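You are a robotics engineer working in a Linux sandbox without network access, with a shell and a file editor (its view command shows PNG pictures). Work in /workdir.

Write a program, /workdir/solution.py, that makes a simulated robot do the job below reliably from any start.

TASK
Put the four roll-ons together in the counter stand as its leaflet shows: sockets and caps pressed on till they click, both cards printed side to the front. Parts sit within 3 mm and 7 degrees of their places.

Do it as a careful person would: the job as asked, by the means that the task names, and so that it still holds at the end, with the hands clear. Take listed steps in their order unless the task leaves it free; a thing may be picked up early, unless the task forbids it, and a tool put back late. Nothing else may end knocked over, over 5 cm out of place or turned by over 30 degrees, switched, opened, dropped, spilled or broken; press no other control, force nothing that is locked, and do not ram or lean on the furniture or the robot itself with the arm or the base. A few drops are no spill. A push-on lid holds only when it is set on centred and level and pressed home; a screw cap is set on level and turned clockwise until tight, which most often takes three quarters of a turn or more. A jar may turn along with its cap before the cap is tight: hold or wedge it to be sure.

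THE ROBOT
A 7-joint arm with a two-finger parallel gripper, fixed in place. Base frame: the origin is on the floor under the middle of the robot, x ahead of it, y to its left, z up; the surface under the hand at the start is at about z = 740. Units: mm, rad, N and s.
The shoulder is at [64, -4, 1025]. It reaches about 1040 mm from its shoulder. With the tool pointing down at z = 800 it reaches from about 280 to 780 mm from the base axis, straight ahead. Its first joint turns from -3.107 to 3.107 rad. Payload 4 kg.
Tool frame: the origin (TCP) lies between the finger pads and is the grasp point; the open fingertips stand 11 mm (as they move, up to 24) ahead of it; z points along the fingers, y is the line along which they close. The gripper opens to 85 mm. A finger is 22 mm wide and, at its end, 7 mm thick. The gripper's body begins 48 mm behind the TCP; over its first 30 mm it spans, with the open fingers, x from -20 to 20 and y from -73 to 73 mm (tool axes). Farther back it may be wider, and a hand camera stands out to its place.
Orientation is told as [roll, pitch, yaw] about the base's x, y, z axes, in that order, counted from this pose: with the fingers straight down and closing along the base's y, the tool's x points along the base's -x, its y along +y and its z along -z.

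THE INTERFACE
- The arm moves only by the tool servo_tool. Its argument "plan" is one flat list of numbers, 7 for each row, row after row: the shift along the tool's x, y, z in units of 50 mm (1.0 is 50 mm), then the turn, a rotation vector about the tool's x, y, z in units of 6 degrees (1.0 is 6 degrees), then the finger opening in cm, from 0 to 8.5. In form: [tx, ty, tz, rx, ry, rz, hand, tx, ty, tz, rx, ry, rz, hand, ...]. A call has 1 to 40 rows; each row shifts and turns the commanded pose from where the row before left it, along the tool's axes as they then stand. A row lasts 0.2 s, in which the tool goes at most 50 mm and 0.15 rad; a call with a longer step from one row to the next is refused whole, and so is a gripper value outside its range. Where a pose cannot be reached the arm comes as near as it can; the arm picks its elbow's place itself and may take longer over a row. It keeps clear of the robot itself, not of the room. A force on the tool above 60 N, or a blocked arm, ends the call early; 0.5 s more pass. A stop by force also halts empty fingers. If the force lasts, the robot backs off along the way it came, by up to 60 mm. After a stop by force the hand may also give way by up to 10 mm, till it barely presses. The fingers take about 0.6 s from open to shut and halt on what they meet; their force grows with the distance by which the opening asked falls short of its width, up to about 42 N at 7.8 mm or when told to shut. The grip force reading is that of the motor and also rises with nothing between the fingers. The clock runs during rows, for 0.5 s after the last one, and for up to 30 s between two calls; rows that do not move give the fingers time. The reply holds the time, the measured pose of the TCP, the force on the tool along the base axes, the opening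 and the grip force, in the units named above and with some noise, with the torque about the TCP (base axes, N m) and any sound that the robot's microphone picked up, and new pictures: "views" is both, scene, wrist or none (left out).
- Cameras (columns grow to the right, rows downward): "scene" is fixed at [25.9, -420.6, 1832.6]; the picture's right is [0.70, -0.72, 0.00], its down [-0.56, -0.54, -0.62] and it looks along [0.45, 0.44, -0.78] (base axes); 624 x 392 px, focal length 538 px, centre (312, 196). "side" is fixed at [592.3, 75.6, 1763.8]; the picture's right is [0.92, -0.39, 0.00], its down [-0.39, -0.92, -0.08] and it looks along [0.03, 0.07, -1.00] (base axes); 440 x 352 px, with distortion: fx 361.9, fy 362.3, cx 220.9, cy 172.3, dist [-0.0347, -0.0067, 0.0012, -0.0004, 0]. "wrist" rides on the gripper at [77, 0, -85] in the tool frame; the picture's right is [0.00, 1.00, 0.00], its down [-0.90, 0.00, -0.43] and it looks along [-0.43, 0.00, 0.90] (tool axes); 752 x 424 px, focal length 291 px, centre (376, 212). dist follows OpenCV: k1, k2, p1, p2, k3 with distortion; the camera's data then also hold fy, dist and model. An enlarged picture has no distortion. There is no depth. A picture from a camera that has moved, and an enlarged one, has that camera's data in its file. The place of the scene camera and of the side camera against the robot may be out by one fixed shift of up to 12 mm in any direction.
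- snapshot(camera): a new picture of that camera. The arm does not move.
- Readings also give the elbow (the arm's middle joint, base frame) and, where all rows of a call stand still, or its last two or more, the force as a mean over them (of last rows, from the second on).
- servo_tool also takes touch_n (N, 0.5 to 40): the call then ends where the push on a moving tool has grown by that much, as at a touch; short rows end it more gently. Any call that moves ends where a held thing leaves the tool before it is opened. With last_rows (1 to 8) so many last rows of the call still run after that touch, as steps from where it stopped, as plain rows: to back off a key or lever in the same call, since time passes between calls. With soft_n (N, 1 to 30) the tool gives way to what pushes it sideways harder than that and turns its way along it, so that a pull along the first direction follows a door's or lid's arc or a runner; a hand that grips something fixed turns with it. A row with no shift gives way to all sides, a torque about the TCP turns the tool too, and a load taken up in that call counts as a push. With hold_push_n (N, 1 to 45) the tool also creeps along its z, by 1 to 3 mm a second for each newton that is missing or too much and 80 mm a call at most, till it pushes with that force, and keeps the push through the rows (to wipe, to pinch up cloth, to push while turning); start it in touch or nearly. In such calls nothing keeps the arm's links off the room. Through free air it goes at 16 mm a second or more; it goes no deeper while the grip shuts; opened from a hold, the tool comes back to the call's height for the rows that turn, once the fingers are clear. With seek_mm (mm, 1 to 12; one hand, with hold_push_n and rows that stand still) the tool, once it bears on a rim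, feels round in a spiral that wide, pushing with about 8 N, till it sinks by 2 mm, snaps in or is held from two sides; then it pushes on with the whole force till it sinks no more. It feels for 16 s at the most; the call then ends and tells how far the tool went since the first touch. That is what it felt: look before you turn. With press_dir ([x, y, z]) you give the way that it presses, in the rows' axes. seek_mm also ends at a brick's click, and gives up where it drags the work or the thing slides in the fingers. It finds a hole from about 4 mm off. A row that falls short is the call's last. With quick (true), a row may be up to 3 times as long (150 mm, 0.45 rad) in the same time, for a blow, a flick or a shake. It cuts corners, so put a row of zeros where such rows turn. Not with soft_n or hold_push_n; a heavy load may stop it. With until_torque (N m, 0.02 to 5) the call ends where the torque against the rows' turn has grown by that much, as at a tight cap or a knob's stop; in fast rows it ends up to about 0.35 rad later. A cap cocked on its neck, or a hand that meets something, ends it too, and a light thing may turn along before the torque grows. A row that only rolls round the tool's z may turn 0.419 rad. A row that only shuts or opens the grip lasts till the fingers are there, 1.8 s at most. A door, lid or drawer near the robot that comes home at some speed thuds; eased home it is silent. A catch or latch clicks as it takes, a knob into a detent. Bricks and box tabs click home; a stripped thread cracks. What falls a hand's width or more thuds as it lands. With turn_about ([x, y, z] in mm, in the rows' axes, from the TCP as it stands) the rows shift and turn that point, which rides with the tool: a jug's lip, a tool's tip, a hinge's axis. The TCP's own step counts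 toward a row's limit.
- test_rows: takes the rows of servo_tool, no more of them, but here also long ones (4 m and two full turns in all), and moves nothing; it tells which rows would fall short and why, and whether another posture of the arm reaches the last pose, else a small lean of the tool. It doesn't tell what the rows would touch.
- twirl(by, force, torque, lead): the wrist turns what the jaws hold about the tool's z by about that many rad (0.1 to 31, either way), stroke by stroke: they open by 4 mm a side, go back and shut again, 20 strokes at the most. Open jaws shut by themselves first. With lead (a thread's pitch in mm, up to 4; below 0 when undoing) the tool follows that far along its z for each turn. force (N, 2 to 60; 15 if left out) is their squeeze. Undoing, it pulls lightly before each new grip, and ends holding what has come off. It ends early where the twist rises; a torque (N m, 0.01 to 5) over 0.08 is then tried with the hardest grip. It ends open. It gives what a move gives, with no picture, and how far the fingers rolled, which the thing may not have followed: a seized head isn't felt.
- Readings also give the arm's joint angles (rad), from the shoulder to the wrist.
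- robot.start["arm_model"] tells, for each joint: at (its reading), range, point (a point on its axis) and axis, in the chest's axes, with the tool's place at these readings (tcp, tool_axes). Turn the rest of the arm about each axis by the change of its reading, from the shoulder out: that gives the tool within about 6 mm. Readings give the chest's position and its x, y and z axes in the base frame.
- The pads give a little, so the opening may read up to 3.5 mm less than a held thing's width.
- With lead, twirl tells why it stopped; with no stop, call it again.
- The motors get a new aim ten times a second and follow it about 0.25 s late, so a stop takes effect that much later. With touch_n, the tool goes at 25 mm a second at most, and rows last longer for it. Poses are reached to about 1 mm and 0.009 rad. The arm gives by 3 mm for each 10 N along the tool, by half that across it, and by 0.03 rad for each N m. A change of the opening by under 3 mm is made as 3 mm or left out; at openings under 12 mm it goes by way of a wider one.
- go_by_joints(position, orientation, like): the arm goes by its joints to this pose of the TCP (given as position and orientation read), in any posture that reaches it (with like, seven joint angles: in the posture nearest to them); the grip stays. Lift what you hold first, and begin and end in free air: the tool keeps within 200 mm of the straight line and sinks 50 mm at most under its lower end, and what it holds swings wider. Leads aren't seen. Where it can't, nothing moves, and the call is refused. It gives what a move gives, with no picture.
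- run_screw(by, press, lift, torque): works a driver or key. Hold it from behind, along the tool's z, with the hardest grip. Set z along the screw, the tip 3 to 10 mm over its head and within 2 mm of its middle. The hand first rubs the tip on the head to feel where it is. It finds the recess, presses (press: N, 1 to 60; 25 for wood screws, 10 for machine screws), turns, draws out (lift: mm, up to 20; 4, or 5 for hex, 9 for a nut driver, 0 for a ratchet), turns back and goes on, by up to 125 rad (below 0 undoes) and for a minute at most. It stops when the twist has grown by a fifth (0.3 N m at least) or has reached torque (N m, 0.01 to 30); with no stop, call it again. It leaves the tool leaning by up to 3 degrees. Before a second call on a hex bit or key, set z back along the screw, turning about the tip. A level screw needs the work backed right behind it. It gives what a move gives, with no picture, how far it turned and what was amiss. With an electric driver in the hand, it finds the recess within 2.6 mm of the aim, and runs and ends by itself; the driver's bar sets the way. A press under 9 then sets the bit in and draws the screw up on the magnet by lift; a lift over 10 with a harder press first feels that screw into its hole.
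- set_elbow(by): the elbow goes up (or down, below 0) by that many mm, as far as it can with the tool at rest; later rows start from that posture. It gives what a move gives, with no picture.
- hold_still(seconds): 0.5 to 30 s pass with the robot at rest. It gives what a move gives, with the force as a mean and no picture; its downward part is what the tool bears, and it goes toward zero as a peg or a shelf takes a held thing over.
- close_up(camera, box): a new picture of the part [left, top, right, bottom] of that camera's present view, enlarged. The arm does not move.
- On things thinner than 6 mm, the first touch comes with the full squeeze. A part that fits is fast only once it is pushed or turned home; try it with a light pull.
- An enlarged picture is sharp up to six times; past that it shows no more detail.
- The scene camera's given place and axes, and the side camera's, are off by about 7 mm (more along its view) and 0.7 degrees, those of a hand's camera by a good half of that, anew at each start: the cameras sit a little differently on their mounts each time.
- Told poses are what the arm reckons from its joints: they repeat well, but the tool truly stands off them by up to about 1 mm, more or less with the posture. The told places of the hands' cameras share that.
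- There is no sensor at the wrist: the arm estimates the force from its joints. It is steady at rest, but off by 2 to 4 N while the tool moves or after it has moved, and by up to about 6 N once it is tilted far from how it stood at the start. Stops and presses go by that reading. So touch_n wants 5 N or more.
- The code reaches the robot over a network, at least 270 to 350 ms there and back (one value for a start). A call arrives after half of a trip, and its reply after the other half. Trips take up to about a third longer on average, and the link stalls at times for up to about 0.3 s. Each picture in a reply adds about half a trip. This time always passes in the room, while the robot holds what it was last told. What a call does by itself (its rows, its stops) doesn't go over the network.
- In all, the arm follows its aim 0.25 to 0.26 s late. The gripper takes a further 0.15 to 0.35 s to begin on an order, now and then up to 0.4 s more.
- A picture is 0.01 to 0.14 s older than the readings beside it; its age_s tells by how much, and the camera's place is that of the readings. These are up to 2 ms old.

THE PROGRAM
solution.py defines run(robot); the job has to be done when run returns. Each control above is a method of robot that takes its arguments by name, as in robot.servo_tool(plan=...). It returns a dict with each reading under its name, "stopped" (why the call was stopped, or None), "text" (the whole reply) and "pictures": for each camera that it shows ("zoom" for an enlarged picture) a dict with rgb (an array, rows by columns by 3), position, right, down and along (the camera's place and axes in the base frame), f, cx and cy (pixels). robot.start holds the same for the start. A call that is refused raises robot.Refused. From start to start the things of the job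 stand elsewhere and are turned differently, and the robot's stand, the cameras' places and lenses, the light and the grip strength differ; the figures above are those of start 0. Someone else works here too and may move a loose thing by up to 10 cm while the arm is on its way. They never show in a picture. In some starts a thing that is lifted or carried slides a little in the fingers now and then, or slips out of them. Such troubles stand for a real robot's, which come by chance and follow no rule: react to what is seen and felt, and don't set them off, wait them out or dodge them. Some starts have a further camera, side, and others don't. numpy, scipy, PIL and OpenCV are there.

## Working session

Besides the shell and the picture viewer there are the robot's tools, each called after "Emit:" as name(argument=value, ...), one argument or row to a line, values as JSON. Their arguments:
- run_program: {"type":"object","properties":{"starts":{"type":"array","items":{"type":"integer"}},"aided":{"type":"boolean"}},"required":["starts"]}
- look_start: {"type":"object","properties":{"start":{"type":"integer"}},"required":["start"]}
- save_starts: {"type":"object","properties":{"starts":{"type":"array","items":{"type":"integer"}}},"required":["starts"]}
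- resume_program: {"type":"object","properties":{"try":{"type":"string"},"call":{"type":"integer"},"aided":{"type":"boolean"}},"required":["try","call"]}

Start 0 reads:
t: 0.0
position: [337.8, 293.0, 1050.7]
orientation: [0.0, 0.003, 0.0]
ft_force: [0.0, 0.0, 0.0]
moment: [0.0, 0.0, 0.0]
width: 85.3
finger_force: 0.0
joint angles: [0.749, 0.241, -0.075, 1.567, 0.016, 1.337, 2.316]
elbow: [137.1, 64.0, 1433.9]
chest position: [0.1, 0.1, 1024.9]
chest axes: [[1.0, 0.0004, 0.0], [-0.0004, 1.0, 0.0], [0.0, 0.0, 1.0]]
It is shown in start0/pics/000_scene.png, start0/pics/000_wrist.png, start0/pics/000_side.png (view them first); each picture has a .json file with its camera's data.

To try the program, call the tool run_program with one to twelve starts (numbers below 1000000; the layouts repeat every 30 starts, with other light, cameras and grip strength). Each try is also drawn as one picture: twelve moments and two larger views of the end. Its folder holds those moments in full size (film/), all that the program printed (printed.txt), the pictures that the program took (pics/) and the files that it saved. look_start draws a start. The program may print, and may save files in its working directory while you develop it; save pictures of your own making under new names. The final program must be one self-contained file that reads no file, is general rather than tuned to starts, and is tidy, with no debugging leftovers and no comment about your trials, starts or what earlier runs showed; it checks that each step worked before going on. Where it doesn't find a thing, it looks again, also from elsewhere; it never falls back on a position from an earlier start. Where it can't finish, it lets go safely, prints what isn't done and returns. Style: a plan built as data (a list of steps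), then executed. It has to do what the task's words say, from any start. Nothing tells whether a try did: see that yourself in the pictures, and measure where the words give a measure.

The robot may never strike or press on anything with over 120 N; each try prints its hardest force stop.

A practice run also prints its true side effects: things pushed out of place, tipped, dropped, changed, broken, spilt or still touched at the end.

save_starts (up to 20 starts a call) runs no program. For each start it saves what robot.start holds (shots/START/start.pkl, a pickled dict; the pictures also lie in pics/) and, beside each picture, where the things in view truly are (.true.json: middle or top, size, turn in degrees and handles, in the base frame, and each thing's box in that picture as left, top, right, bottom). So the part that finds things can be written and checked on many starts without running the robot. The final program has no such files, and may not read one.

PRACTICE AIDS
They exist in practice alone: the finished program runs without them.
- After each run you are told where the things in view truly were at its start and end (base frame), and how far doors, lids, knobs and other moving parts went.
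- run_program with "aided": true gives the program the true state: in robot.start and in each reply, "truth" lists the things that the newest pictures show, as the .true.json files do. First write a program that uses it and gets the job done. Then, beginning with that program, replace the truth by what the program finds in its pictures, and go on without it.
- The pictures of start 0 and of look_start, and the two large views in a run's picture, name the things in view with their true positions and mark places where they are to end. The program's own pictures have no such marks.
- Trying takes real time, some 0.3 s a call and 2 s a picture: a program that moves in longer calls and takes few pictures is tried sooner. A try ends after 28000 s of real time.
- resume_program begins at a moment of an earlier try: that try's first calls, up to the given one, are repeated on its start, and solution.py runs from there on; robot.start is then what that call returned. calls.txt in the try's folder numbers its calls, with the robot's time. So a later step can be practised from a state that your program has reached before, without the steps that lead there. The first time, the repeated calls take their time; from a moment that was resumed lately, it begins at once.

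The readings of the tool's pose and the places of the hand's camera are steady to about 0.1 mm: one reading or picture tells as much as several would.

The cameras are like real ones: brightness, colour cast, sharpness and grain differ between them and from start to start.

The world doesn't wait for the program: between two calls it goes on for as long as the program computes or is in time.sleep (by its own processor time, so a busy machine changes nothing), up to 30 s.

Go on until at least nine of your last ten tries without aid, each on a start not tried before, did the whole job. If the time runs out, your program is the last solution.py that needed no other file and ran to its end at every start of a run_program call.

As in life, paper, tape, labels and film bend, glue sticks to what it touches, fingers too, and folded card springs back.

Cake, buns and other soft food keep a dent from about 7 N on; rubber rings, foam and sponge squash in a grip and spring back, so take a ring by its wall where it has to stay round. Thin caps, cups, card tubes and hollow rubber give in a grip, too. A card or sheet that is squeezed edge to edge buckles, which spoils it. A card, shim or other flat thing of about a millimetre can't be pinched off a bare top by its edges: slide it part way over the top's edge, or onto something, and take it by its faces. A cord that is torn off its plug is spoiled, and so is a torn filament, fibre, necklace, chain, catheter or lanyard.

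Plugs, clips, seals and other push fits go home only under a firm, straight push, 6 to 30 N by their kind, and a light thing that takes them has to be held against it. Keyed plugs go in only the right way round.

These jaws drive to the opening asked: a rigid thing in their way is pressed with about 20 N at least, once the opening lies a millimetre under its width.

```bash
cd /workdir; ls -laR . | head -50; cat start0/pics/*.json; nproc; free -g; python3 -c "import cv2, scipy, numpy; print(cv2.__version__, scipy.__version__, numpy.__version__)"
```

```text
.:
total 16
drwxr-xr-x  4 agent agent 4096 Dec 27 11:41 .
drwxr-xr-x 22 root  root  4096 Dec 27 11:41 ..
drwxr-xr-x  2 agent agent 4096 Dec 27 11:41 pics
drwxr-xr-x  3 agent agent 4096 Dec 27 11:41 start0

./pics:
total 8
drwxr-xr-x 2 agent agent 4096 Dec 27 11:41 .
drwxr-xr-x 4 agent agent 4096 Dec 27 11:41 ..

./start0:
total 12
drwxr-xr-x 3 agent agent 4096 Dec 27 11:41 .
drwxr-xr-x 4 agent agent 4096 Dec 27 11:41 ..
drwxr-xr-x 2 agent agent 4096 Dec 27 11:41 pics

./start0/pics:
total 1108
drwxr-xr-x 2 agent agent   4096 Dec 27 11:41 .
drwxr-xr-x 3 agent agent   4096 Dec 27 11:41 ..
-rw-r--r-- 1 agent agent    196 Jan  1  1970 000_scene.json
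-rw-r--r-- 1 agent agent 423808 Jan  1  1970 000_scene.png
-rw-r--r-- 1 agent agent    275 Jan  1  1970 000_side.json
-rw-r--r-- 1 agent agent 260647 Jan  1  1970 000_side.png
-rw-r--r-- 1 agent agent    192 Jan  1  1970 000_wrist.json
-rw-r--r-- 1 agent agent 422806 Jan  1  1970 000_wrist.png
{"position": [25.9, -420.6, 1832.6], "right": [0.6973, -0.7168, 0.0], "down": [-0.5598, -0.5445, -0.6246], "along": [0.4478, 0.4355, -0.7809], "f": 538.5, "cx": 312.0, "cy": 196.0, "age_s": 0.111}{"position": [592.3, 75.6, 1763.8], "right": [0.9205, -0.3908, 0.0], "down": [-0.3896, -0.9175, -0.0805], "along": [0.0314, 0.0741, -0.9968], "f": 361.9, "cx": 220.9, "cy": 172.3, "fy": 362.3, "dist": [-0.0347, -0.0067, 0.0012, -0.0004, 0], "model": "radial", "age_s": 0.124}{"position": [261.4, 293.3, 1135.3], "right": [-0.0019, 1.0, -0.0007], "down": [0.9036, 0.002, 0.4284], "along": [0.4284, 0.0001, -0.9036], "f": 291.3, "cx": 376.0, "cy": 212.0, "age_s": 0.12}2
               total        used        free      shared  buff/cache   available
Mem:               3           0           3           0           0           3
Swap:              0           0           0
4.12.0 1.16.1 2.3.5
```

View /workdir/start0/pics/000_scene.png

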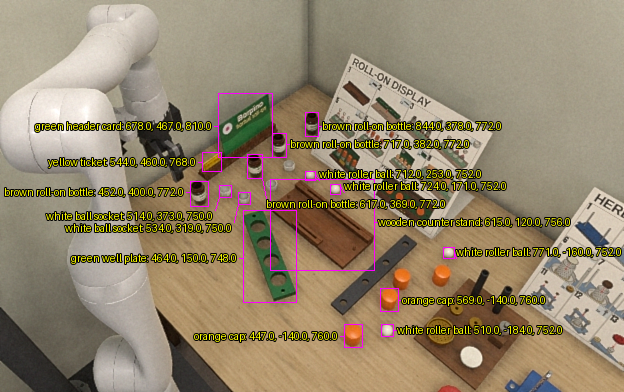

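View /workdir/start0/pics/000_wrist.png

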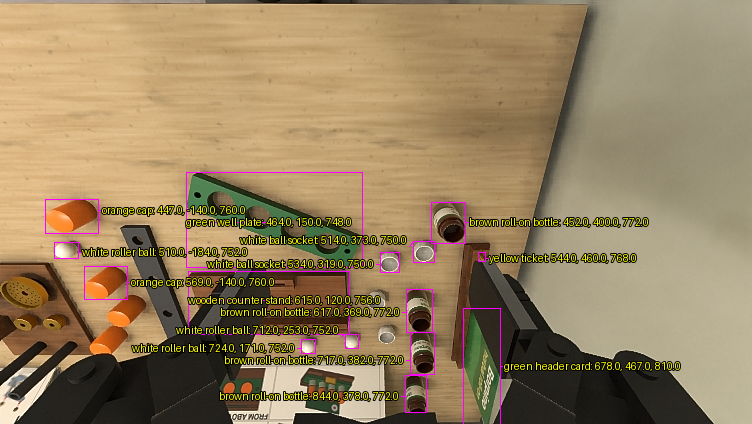

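View /workdir/start0/pics/000_side.png

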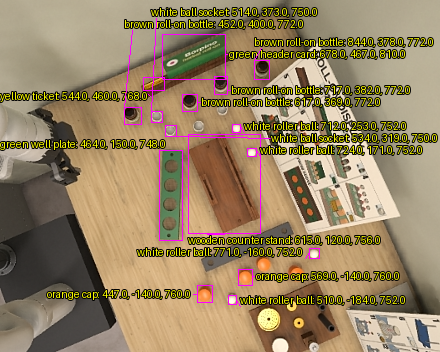

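Emit:
save_starts(
  starts=[0,1,2,3,4,5,6,7,8,9,10,11,12,13,14,15,16,17,18,19],
)

```text
shots/0: start.pkl, pics/000_scene.true.json, pics/000_wrist.true.json, pics/000_side.true.json
shots/1: start.pkl, pics/000_scene.true.json, pics/000_wrist.true.json, pics/000_side.true.json
shots/2: start.pkl, pics/000_scene.true.json, pics/000_wrist.true.json, pics/000_side.true.json
shots/3: start.pkl, pics/000_scene.true.json, pics/000_wrist.true.json, pics/000_side.true.json
shots/4: start.pkl, pics/000_scene.true.json, pics/000_wrist.true.json, pics/000_side.true.json
shots/5: start.pkl, pics/000_scene.true.json, pics/000_wrist.true.json, pics/000_side.true.json
shots/6: start.pkl, pics/000_scene.true.json, pics/000_wrist.true.json, pics/000_side.true.json
shots/7: start.pkl, pics/000_scene.true.json, pics/000_wrist.true.json, pics/000_side.true.json
shots/8: start.pkl, pics/000_scene.true.json, pics/000_wrist.true.json, pics/000_side.true.json
shots/9: start.pkl, pics/000_scene.true.json, pics/000_wrist.true.json, pics/000_side.true.json
shots/10: start.pkl, pics/000_scene.true.json, pics/000_wrist.true.json, pics/000_side.true.json
shots/11: start.pkl, pics/000_scene.true.json, pics/000_wrist.true.json, pics/000_side.true.json
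shots/12: start.pkl, pics/000_scene.true.json, pics/000_wrist.true.json, pics/000_side.true.json
shots/13: start.pkl, pics/000_scene.true.json, pics/000_wrist.true.json, pics/000_side.true.json
shots/14: start.pkl, pics/000_scene.true.json, pics/000_wrist.true.json, pics/000_side.true.json
shots/15: start.pkl, pics/000_scene.true.json, pics/000_wrist.true.json, pics/000_side.true.json
shots/16: start.pkl, pics/000_scene.true.json, pics/000_wrist.true.json, pics/000_side.true.json
shots/17: start.pkl, pics/000_scene.true.json, pics/000_wrist.true.json, pics/000_side.true.json
shots/18: start.pkl, pics/000_scene.true.json, pics/000_wrist.true.json, pics/000_side.true.json
shots/19: start.pkl, pics/000_scene.true.json, pics/000_wrist.true.json, pics/000_side.true.json
```

```bash
cd /workdir; ls -R shots | head -40; cat shots/0/pics/*scene*.true.json
```

```text
shots:
0
1
10
11
12
13
14
15
16
17
18
19
2
3
4
5
6
7
8
9

shots/0:
pics
start.pkl

shots/0/pics:
000_scene.json
000_scene.png
000_scene.true.json
000_side.json
000_side.png
000_side.true.json
000_wrist.json
000_wrist.png
000_wrist.true.json

shots/1:
pics
start.pkl
{"time_s": 0.0, "things": [{"name": "wooden counter stand", "centre": [615.0, 120.0, 756.0], "size": [256.0, 112.0, 32.0], "yaw": -90.0, "tilt": 0, "foot_top_z": [740.0, 772.0], "box": [270, 179, 374, 270]}, {"name": "green well plate", "centre": [464.0, 150.0, 748.0], "size": [252.0, 54.0, 16.0], "yaw": 65.0, "tilt": 0, "foot_top_z": [740.0, 756.0], "box": [243, 210, 296, 302]}, {"name": "green header card", "centre": [678.0, 467.0, 810.0], "size": [180.0, 3.0, 125.0], "yaw": 2.0, "tilt": 2, "foot_top_z": [748.0, 873.0], "box": [218, 93, 272, 157]}, {"name": "yellow ticket", "centre": [544.0, 460.0, 768.0], "size": [60.0, 3.0, 40.0], "yaw": 2.0, "tilt":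 0, "foot_top_z": [748.0, 788.0], "box": [202, 152, 221, 171]}, {"name": "brown roll-on bottle", "centre": [617.0, 369.0, 772.0], "size": [37.0, 37.0, 64.0], "yaw": 122.0, "tilt": 0, "foot_top_z": [740.0, 804.0], "box": [247, 154, 262, 178]}, {"name": "white roller ball", "centre": [510.0, -184.0, 752.0], "size": [25.0, 25.0, 25.0], "yaw": 31.0, "tilt": 0, "foot_top_z": [740.0, 765.0], "box": [381, 324, 393, 336]}, {"name": "brown roll-on bottle", "centre": [452.0, 400.0, 772.0], "size": [37.0, 37.0, 64.0], "yaw": 119.0, "tilt": 0, "foot_top_z": [740.0, 804.0], "box": [190, 181, 208, 206]}, {"name": "white roller ball", "centre": [771.0, -160.0, 752.0], "size": [25.0, 25.0, 25.0], "yaw": -103.0, "tilt": 0, "foot_top_z": [740.0, 765.0], "box": [443, 247, 454, 258]}, {"name": "brown roll-on bottle", "centre": [717.0, 382.0, 772.0], "size": [37.0, 37.0, 64.0], "yaw": 1.0, "tilt": 0, "foot_top_z": [740.0, 804.0], "box": [272, 133, 286, 157]}, {"name": "white roller ball", "centre": [712.0, 253.0, 752.0], "size": [25.0, 25.0, 25.0], "yaw": -112.0, "tilt": 0, "foot_top_z": [740.0, 765.0], "box": [305, 171, 315, 180]}, {"name": "brown roll-on bottle", "centre": [844.0, 378.0, 772.0], "size": [37.0, 37.0, 64.0], "yaw": 86.0, "tilt": 0, "foot_top_z": [740.0, 804.0], "box": [305, 112, 318, 136]}, {"name": "white roller ball", "centre": [724.0, 171.0, 752.0], "size": [25.0, 25.0, 25.0], "yaw": -45.0, "tilt": 0, "foot_top_z": [740.0, 765.0], "box": [330, 184, 340, 194]}, {"name": "white ball socket", "centre": [514.0, 373.0, 750.0], "size": [31.0, 31.0, 20.0], "yaw": -82.0, "tilt": 0, "foot_top_z": [740.0, 760.0], "box": [219, 185, 231, 197]}, {"name": "orange cap", "centre": [447.0, -140.0, 760.0], "size": [37.0, 37.0, 40.0], "yaw": -120.0, "tilt": 0, "foot_top_z": [740.0, 780.0],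 "box": [344, 324, 362, 347]}, {"name": "white ball socket", "centre": [534.0, 319.0, 750.0], "size": [31.0, 31.0, 20.0], "yaw": 29.0, "tilt": 0, "foot_top_z": [740.0, 760.0], "box": [238, 192, 250, 204]}, {"name": "orange cap", "centre": [569.0, -140.0, 760.0], "size": [37.0, 37.0, 40.0], "yaw": -81.0, "tilt": 0, "foot_top_z": [740.0, 780.0], "box": [380, 288, 398, 311]}]}
```

Emit:
save_starts(
  starts=[20,21,22,23,24,25,26,27,28,29,30,31,32,33,34,35,36,37,38,39],
)

```text
shots/20: start.pkl, pics/000_scene.true.json, pics/000_wrist.true.json, pics/000_side.true.json
shots/21: start.pkl, pics/000_scene.true.json, pics/000_wrist.true.json, pics/000_side.true.json
shots/22: start.pkl, pics/000_scene.true.json, pics/000_wrist.true.json, pics/000_side.true.json
shots/23: start.pkl, pics/000_scene.true.json, pics/000_wrist.true.json, pics/000_side.true.json
shots/24: start.pkl, pics/000_scene.true.json, pics/000_wrist.true.json, pics/000_side.true.json
shots/25: start.pkl, pics/000_scene.true.json, pics/000_wrist.true.json, pics/000_side.true.json
shots/26: start.pkl, pics/000_scene.true.json, pics/000_wrist.true.json, pics/000_side.true.json
shots/27: start.pkl, pics/000_scene.true.json, pics/000_wrist.true.json, pics/000_side.true.json
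shots/28: start.pkl, pics/000_scene.true.json, pics/000_wrist.true.json, pics/000_side.true.json
shots/29: start.pkl, pics/000_scene.true.json, pics/000_wrist.true.json, pics/000_side.true.json
shots/30: start.pkl, pics/000_scene.true.json, pics/000_wrist.true.json, pics/000_side.true.json
shots/31: start.pkl, pics/000_scene.true.json, pics/000_wrist.true.json, pics/000_side.true.json
shots/32: start.pkl, pics/000_scene.true.json, pics/000_wrist.true.json, pics/000_side.true.json
shots/33: start.pkl, pics/000_scene.true.json, pics/000_wrist.true.json, pics/000_side.true.json
shots/34: start.pkl, pics/000_scene.true.json, pics/000_wrist.true.json, pics/000_side.true.json
shots/35: start.pkl, pics/000_scene.true.json, pics/000_wrist.true.json, pics/000_side.true.json
shots/36: start.pkl, pics/000_scene.true.json, pics/000_wrist.true.json, pics/000_side.true.json
shots/37: start.pkl, pics/000_scene.true.json, pics/000_wrist.true.json, pics/000_side.true.json
shots/38: start.pkl, pics/000_scene.true.json, pics/000_wrist.true.json, pics/000_side.true.json
shots/39: start.pkl, pics/000_scene.true.json, pics/000_wrist.true.json, pics/000_side.true.json
```

```bash
cd /workdir; cat > /tmp/a.py <<'E'
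import pickle, json
s=pickle.load(open('shots/0/start.pkl','rb'))
for k,v in s.items():
    if k=='pictures':
        for c,p in v.items(): print(c,{a:(b if a!='rgb' else b.shape) for a,b in p.items()})
    else: print(k,v)
E
python3 /tmp/a.py
cat > solution.py <<'E'
import numpy as np
def run(robot):
    s=robot.start
    for cam,boxes in (('scene',[[320,45,500,245],[330,50,434,115],[400,70,504,135],[320,100,424,165],[390,130,494,195],[350,160,474,240],[230,170,430,320],[190,85,330,215]]),('side',[[260,40,410,240],[150,125,290,260]])):
        for b in boxes:
            r=robot.close_up(camera=cam,box=b)
            p=r['pictures']['zoom']
            print(b,p['rgb'].shape,p['f'],p['cx'],p['cy'],r.get('t'))
    print(r)
E
```

```text
stopped None
text t: 0.0
position: [337.8, 293.0, 1050.7]
orientation: [0.0, 0.003, 0.0]
ft_force: [0.0, 0.0, 0.0]
moment: [0.0, 0.0, 0.0]
width: 85.3
finger_force: 0.0
joint angles: [0.749, 0.241, -0.075, 1.567, 0.016, 1.337, 2.316]
elbow: [137.1, 64.0, 1433.9]
chest position: [0.1, 0.1, 1024.9]
chest axes: [[1.0, 0.0004, 0.0], [-0.0004, 1.0, 0.0], [0.0, 0.0, 1.0]]
t 0.0
position [337.8, 293.0, 1050.7]
orientation [0.0, 0.003, 0.0]
ft_force [0.0, 0.0, 0.0]
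moment [0.0, 0.0, 0.0]
width 85.3
finger_force 0.0
joint angles [0.749, 0.241, -0.075, 1.567, 0.016, 1.337, 2.316]
elbow [137.1, 64.0, 1433.9]
chest position [0.1, 0.1, 1024.9]
chest axes [[1.0, 0.0004, 0.0], [-0.0004, 1.0, 0.0], [0.0, 0.0, 1.0]]
scene {'position': array([  25.9, -420.6, 1832.6]), 'right': array([ 0.6973, -0.7168,  0.    ]), 'down': array([-0.5598, -0.5445, -0.6246]), 'along': array([ 0.4478,  0.4355, -0.7809]), 'f': 538.5, 'cx': 312.0, 'cy': 196.0, 'age_s': 0.111, 'rgb': (392, 624, 3)}
wrist {'position': array([ 261.4,  293.3, 1135.3]), 'right': array([-1.9e-03,  1.0e+00, -7.0e-04]), 'down': array([0.9036, 0.002 , 0.4284]), 'along': array([ 4.284e-01,  1.000e-04, -9.036e-01]), 'f': 291.3, 'cx': 376.0, 'cy': 212.0, 'age_s': 0.12, 'rgb': (424, 752, 3)}
side {'position': array([ 592.3,   75.6, 1763.8]), 'right': array([ 0.9205, -0.3908,  0.    ]), 'down': array([-0.3896, -0.9175, -0.0805]), 'along': array([ 0.0314,  0.0741, -0.9968]), 'f': 361.9, 'cx': 220.9, 'cy': 172.3, 'fy': 362.3, 'dist': array([-0.0347, -0.0067,  0.0012, -0.0004,  0.    ]), 'model': 'radial', 'age_s': 0.124, 'rgb': (352, 440, 3)}
arm_model {'at': [0.74805, 0.24016, -0.07557, 1.56748, 0.01641, 1.3371, 2.31658], 'range': [[-3.05433, 3.05433], [-2.19911, 2.19911], [-3.05433, 3.05433], [0.03491, 2.53073], [-3.05433, 3.05433], [-2.04204, 2.04204], [-3.05433, 3.05433]], 'point': [[60.0, 0.0, -128.4], [63.7, -3.9, 0.0], [104.7, 25.4, 204.3], [136.7, 63.8, 408.8], [269.4, 217.1, 360.1], [339.1, 293.0, 335.4], [338.5, 293.0, 167.9]], 'axis': [[0.0, 0.0, 1.0], [-0.6802, 0.733, 0.0], [-0.1744, -0.1618, -0.9713], [-0.7321, 0.681, 0.018], [-0.6591, -0.7147, 0.234], [-0.7348, 0.6783, 0.002], [0.0031, 0.0004, 1.0]], 'slides': [False, False, False, False, False, False, False], 'tcp': [338.0, 293.0, 25.9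], 'tool_axes': [[-1.0, -0.0003, 0.0031], [-0.0003, 1.0, -0.0004], [-0.0031, -0.0004, -1.0]]}
```

Emit:
run_program(
  starts=[0],
  aided=true,
)

```text
start 0: the program ran to its end; ended at 6 s after 10 calls; force stops 0; side effects: none; picture: runs/003_start0/film.png
truly, at the start (base frame, mm): wooden counter stand middle [615.0, 120.0, 756.0], turned -90.0 degrees; green well plate middle [464.0, 150.0, 748.0], turned 65.0 degrees; green header card middle [678.0, 467.0, 810.0], turned 2.0 degrees; yellow ticket middle [544.0, 460.0, 768.0], turned 2.0 degrees; brown roll-on bottle middle [617.0, 369.0, 772.0], turned 122.0 degrees; white roller ball middle [510.0, -184.0, 752.0], turned 31.0 degrees; brown roll-on bottle middle [452.0, 400.0, 772.0], turned 119.0 degrees; white roller ball middle [771.0, -160.0, 752.0], turned -103.0 degrees; brown roll-on bottle middle [717.0, 382.0, 772.0], turned 1.0 degrees; white roller ball middle [712.0, 253.0, 752.0], turned -112.0 degrees; brown roll-on bottle middle [844.0, 378.0, 772.0], turned 86.0 degrees; white roller ball middle [724.0, 171.0, 752.0], turned -45.0 degrees; white ball socket middle [514.0, 373.0, 750.0], turned -82.0 degrees; orange cap middle [447.0, -140.0, 760.0], turned -120.0 degrees; white ball socket middle [534.0, 319.0, 750.0], turned 29.0 degrees; orange cap middle [569.0, -140.0, 760.0], turned -81.0 degrees
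truly, at the end (base frame, mm): wooden counter stand middle [615.0, 120.0, 756.0], turned -90.0 degrees; green well plate middle [464.0, 150.0, 748.0], turned 65.0 degrees; green header card middle [678.0, 467.0, 810.0], turned 2.0 degrees; yellow ticket middle [544.0, 460.0, 768.0], turned 2.0 degrees; brown roll-on bottle middle [617.0, 369.0, 772.0], turned 122.0 degrees; white roller ball middle [510.0, -184.0, 752.0], turned 31.0 degrees; brown roll-on bottle middle [452.0, 400.0, 772.0], turned 119.0 degrees; white roller ball middle [771.0, -160.0, 752.0], turned -103.0 degrees; brown roll-on bottle middle [717.0, 382.0, 772.0], turned 1.0 degrees; white roller ball middle [712.0, 253.0, 752.0], turned -112.0 degrees; brown roll-on bottle middle [844.0, 378.0, 772.0], turned 86.0 degrees; white roller ball middle [724.0, 171.0, 752.0], turned -45.0 degrees; white ball socket middle [514.0, 373.0, 750.0], turned -82.0 degrees; orange cap middle [447.0, -140.0, 760.0], turned -120.0 degrees; white ball socket middle [534.0, 319.0, 750.0], turned 29.0 degrees; orange cap middle [569.0, -140.0, 760.0], turned -81.0 degrees
oot_top_z': [740.0, 765.0]}, {'name': 'brown roll-on bottle', 'centre': [717.0, 382.0, 772.0], 'size': [37.0, 37.0, 64.0], 'yaw': 1.0, 'tilt': 0, 'foot_top_z': [740.0, 804.0]}, {'name': 'white roller ball', 'centre': [712.0, 253.0, 752.0], 'size': [25.0, 25.0, 25.0], 'yaw': -112.0, 'tilt': 0, 'foot_top_z': [740.0, 765.0]}, {'name': 'brown roll-on bottle', 'centre': [844.0, 378.0, 772.0], 'size': [37.0, 37.0, 64.0], 'yaw': 86.0, 'tilt': 0, 'foot_top_z': [740.0, 804.0]}, {'name': 'white roller ball', 'centre': [724.0, 171.0, 752.0], 'size': [25.0, 25.0, 25.0], 'yaw': -45.0, 'tilt': 0, 'foot_top_z': [740.0, 765.0]}, {'name': 'white ball socket', 'centre':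 [514.0, 373.0, 750.0], 'size': [31.0, 31.0, 20.0], 'yaw': -82.0, 'tilt': 0, 'foot_top_z': [740.0, 760.0]}, {'name': 'orange cap', 'centre': [447.0, -140.0, 760.0], 'size': [37.0, 37.0, 40.0], 'yaw': -120.0, 'tilt': 0, 'foot_top_z': [740.0, 780.0]}, {'name': 'white ball socket', 'centre': [534.0, 319.0, 750.0], 'size': [31.0, 31.0, 20.0], 'yaw': 29.0, 'tilt': 0, 'foot_top_z': [740.0, 760.0]}, {'name': 'orange cap', 'centre': [569.0, -140.0, 760.0], 'size': [37.0, 37.0, 40.0], 'yaw': -81.0, 'tilt': 0, 'foot_top_z': [740.0, 780.0]}], 'pictures': {'zoom': {'position': array([ 592.3,   75.6, 1763.8]), 'right': array([ 0.9205, -0.3908,  0.    ]), 'down': array([-0.3896, -0.9175, -0.0805]), 'along': array([ 0.0314,  0.0741, -0.9968]), 'f': 938.3, 'cx': 222.2, 'cy': 122.8, 'age_s': 0.104, 'rgb': array([[[153, 123,  86],
        [156, 125,  88],
        [157, 125,  88],
        ...,
        [209, 194, 173],
        [210, 196, 174],
        [209, 195, 174]],

       [[152, 121,  84],
        [156, 126,  89],
        [155, 125,  88],
        ...,
        [209, 193, 172],
        [208, 193, 172],
        [209, 194, 172]],

       [[146, 115,  79],
        [153, 123,  86],
        [155, 124,  87],
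        ...,
        [209, 193, 172],
        [210, 194, 173],
        [210, 194, 172]],

       ...,

       [[196, 164, 119],
        [197, 163, 119],
        [195, 162, 117],
        ...,
        [176, 143, 101],
        [175, 142, 100],
        [175, 140,  99]],

       [[194, 161, 117],
        [196, 163, 119],
        [195, 162, 118],
        ...,
        [175, 142, 100],
        [173, 140,  98],
        [172, 138,  97]],

       [[192, 158, 114],
        [198, 164, 120],
        [198, 165, 121],
        ...,
        [172, 139,  98],
        [172, 139,  97],
        [174, 139,  99]]], shape=(351, 440, 3), dtype=uint8)}}}
```

```bash
cd /workdir; ls -R runs/003_start0; head -c 1500 runs/003_start0/printed.txt; cat runs/003_start0/calls.txt
```

```text
runs/003_start0:
calls.txt
film
film.png
pics
printed.txt
solution.py

runs/003_start0/film:
00_0s.png
01_0s.png
02_0s.png
03_5s.png
04_5s.png
05_5s.png
06_5s.png
07_5s.png
08_5s.png
09_6s.png
10_6s.png
11_6s.png

runs/003_start0/pics:
000_scene.json
000_scene.png
000_side.json
000_side.png
000_wrist.json
000_wrist.png
001_zoom.json
001_zoom.png
002_zoom.json
002_zoom.png
003_zoom.json
003_zoom.png
004_zoom.json
004_zoom.png
005_zoom.json
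005_zoom.png
006_zoom.json
006_zoom.png
007_zoom.json
007_zoom.png
008_zoom.json
008_zoom.png
009_zoom.json
009_zoom.png
010_zoom.json
010_zoom.png
[320, 45, 500, 245] (392, 624, 3) 1055.5 119.9 296.0 None
[330, 50, 434, 115] (392, 624, 3) 3231.0 -108.0 877.0 None
[400, 70, 504, 135] (392, 624, 3) 3231.0 -528.0 757.0 None
[320, 100, 424, 165] (392, 624, 3) 3231.0 -48.0 577.0 None
[390, 130, 494, 195] (392, 624, 3) 3231.0 -468.0 397.0 None
[350, 160, 474, 240] (392, 624, 3) 2638.7 -178.0 176.4 None
[230, 170, 430, 320] (392, 624, 3) 1407.3 265.0 67.9 None
[190, 85, 330, 215] (392, 624, 3) 1623.8 468.8 334.7 None
[260, 40, 410, 240] (351, 440, 3) 625.2 39.8 232.6 None
[150, 125, 290, 260] (351, 440, 3) 938.3 222.2 122.8 None
{'stopped': None, 'text': '2.59 times; it has an f, cx and cy of its own', '2.59 times; it has an f, cx and cy of its own': '', 'truth': [{'name': 'wooden counter stand', 'centre': [615.0, 120.0, 756.0], 'size': [256.0, 112.0, 32.0], 'yaw': -90.0, 'tilt': 0, 'foot_top_z': [740.0, 772.0]}, {'name': 'green well plate', 'centre': [464.0, 150.0, 748.0], 'size': [252.0, 54.0, 16.0], 'yaw': 65.0, 'tilt': 0, 'foot_top_z': [740.0, 756.0]}, {'name': 'green header card', 'centre': [678.0, 467.0, 810.0], 'size': [180.0, 3.0, 125.0], 'yaw': 2.0, 'tilt': 2, 'foot_top_z': [748.0, 873.0]}, {'name': 'yellow ticket', 'centre': [544.0, 460.0, 768.0], 'size': [60.0, 3.0, 40.0], 'yaw': 2.0, 'tilt': 0, 'foot_top_z': [748.0, 788.0]}, {'name': 'brown roll-on bottle', 'centre': [617.0, 369.0, 772.0], 'size': [37.0, 37.0, 64.0], 'yaw': 122.0, 'tilt': 0, 'foot_top_z': [740.0, 804.0]}, {'name': 'white roller ball', 'centre': [511 0.2 s close_up
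2 0.7 s close_up
3 1.4 s close_up
4 1.9 s close_up
5 2.5 s close_up
6 3.1 s close_up
7 3.6 s close_up
8 4.2 s close_up
9 4.8 s close_up
10 5.4 s close_up
```

View /workdir/runs/003_start0/film.png

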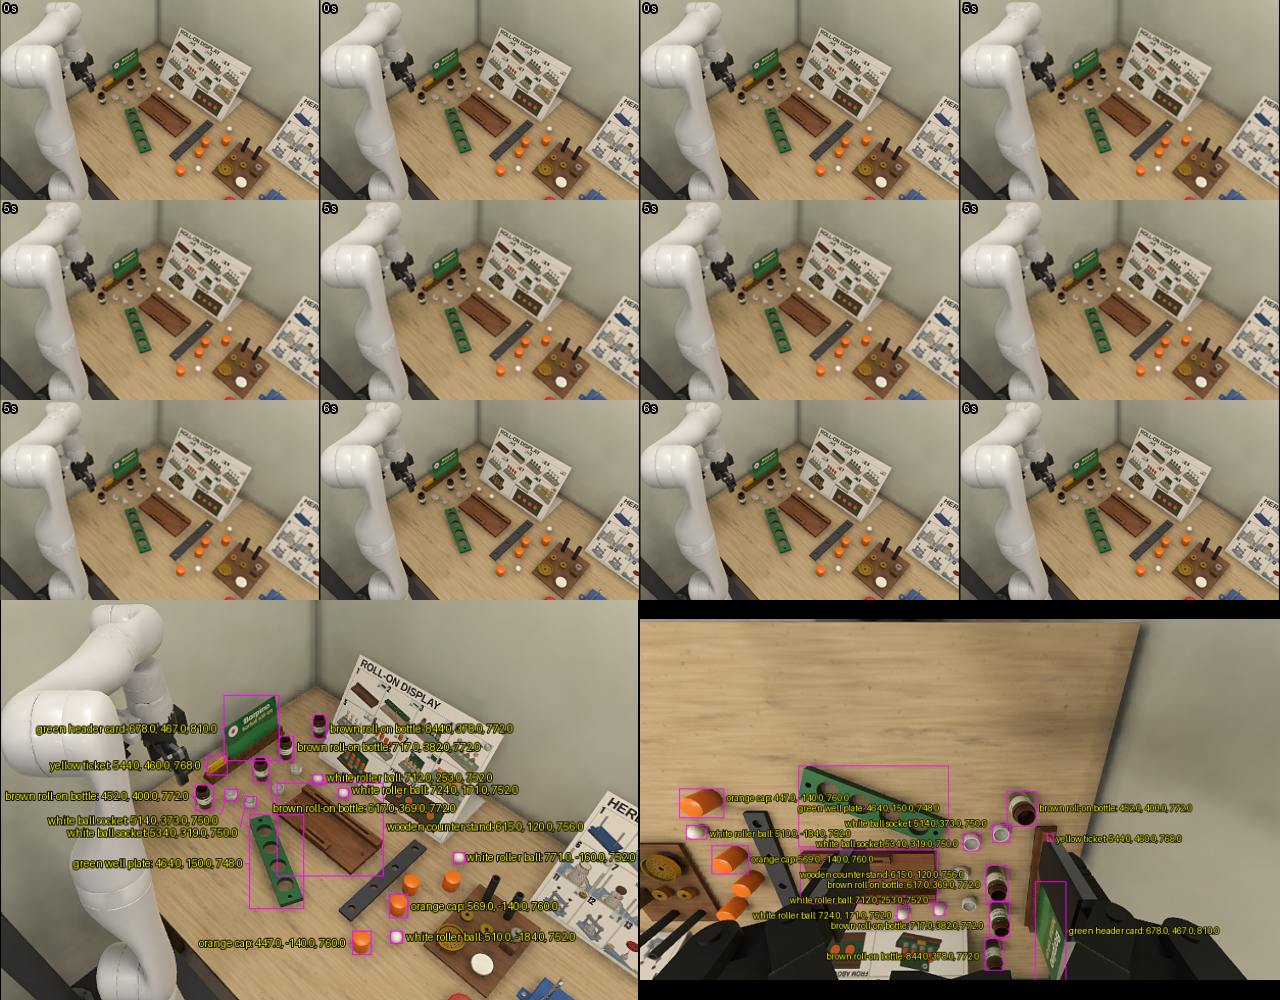

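```bash
cd /workdir; mkdir -p v; cat > mont.py <<'E'
import sys, cv2, numpy as np
def mont(files, out, cols=2, scale=1.0, label=True):
    ims=[cv2.imread(f) if isinstance(f,str) else f for f in files]
    ims=[cv2.resize(i,None,fx=scale,fy=scale,interpolation=cv2.INTER_CUBIC if scale>1 else cv2.INTER_AREA) for i in ims]
    h=max(i.shape[0] for i in ims); w=max(i.shape[1] for i in ims)
    rows=(len(ims)+cols-1)//cols
    M=np.zeros((rows*h,cols*w,3),np.uint8)
    for k,i in enumerate(ims):
        if label and isinstance(files[k],str):
            i=i.copy(); cv2.putText(i,'/'.join(files[k].split('/')[-3::2])[:-4],(3,12),0,0.4,(0,255,255),1)
        M[k//cols*h:k//cols*h+i.shape[0],k%cols*w:k%cols*w+i.shape[1]]=i
    cv2.imwrite(out,M)
if __name__=='__main__':
    mont(sys.argv[4:],sys.argv[1],int(sys.argv[2]),float(sys.argv[3]))
E
python3 mont.py v/a.png 2 1.2 runs/003_start0/pics/00[1-6]_zoom.png; python3 mont.py v/b.png 2 1.2 runs/003_start0/pics/00[7-9]_zoom.png runs/003_start0/pics/010_zoom.png
```

```text
(no output)
```

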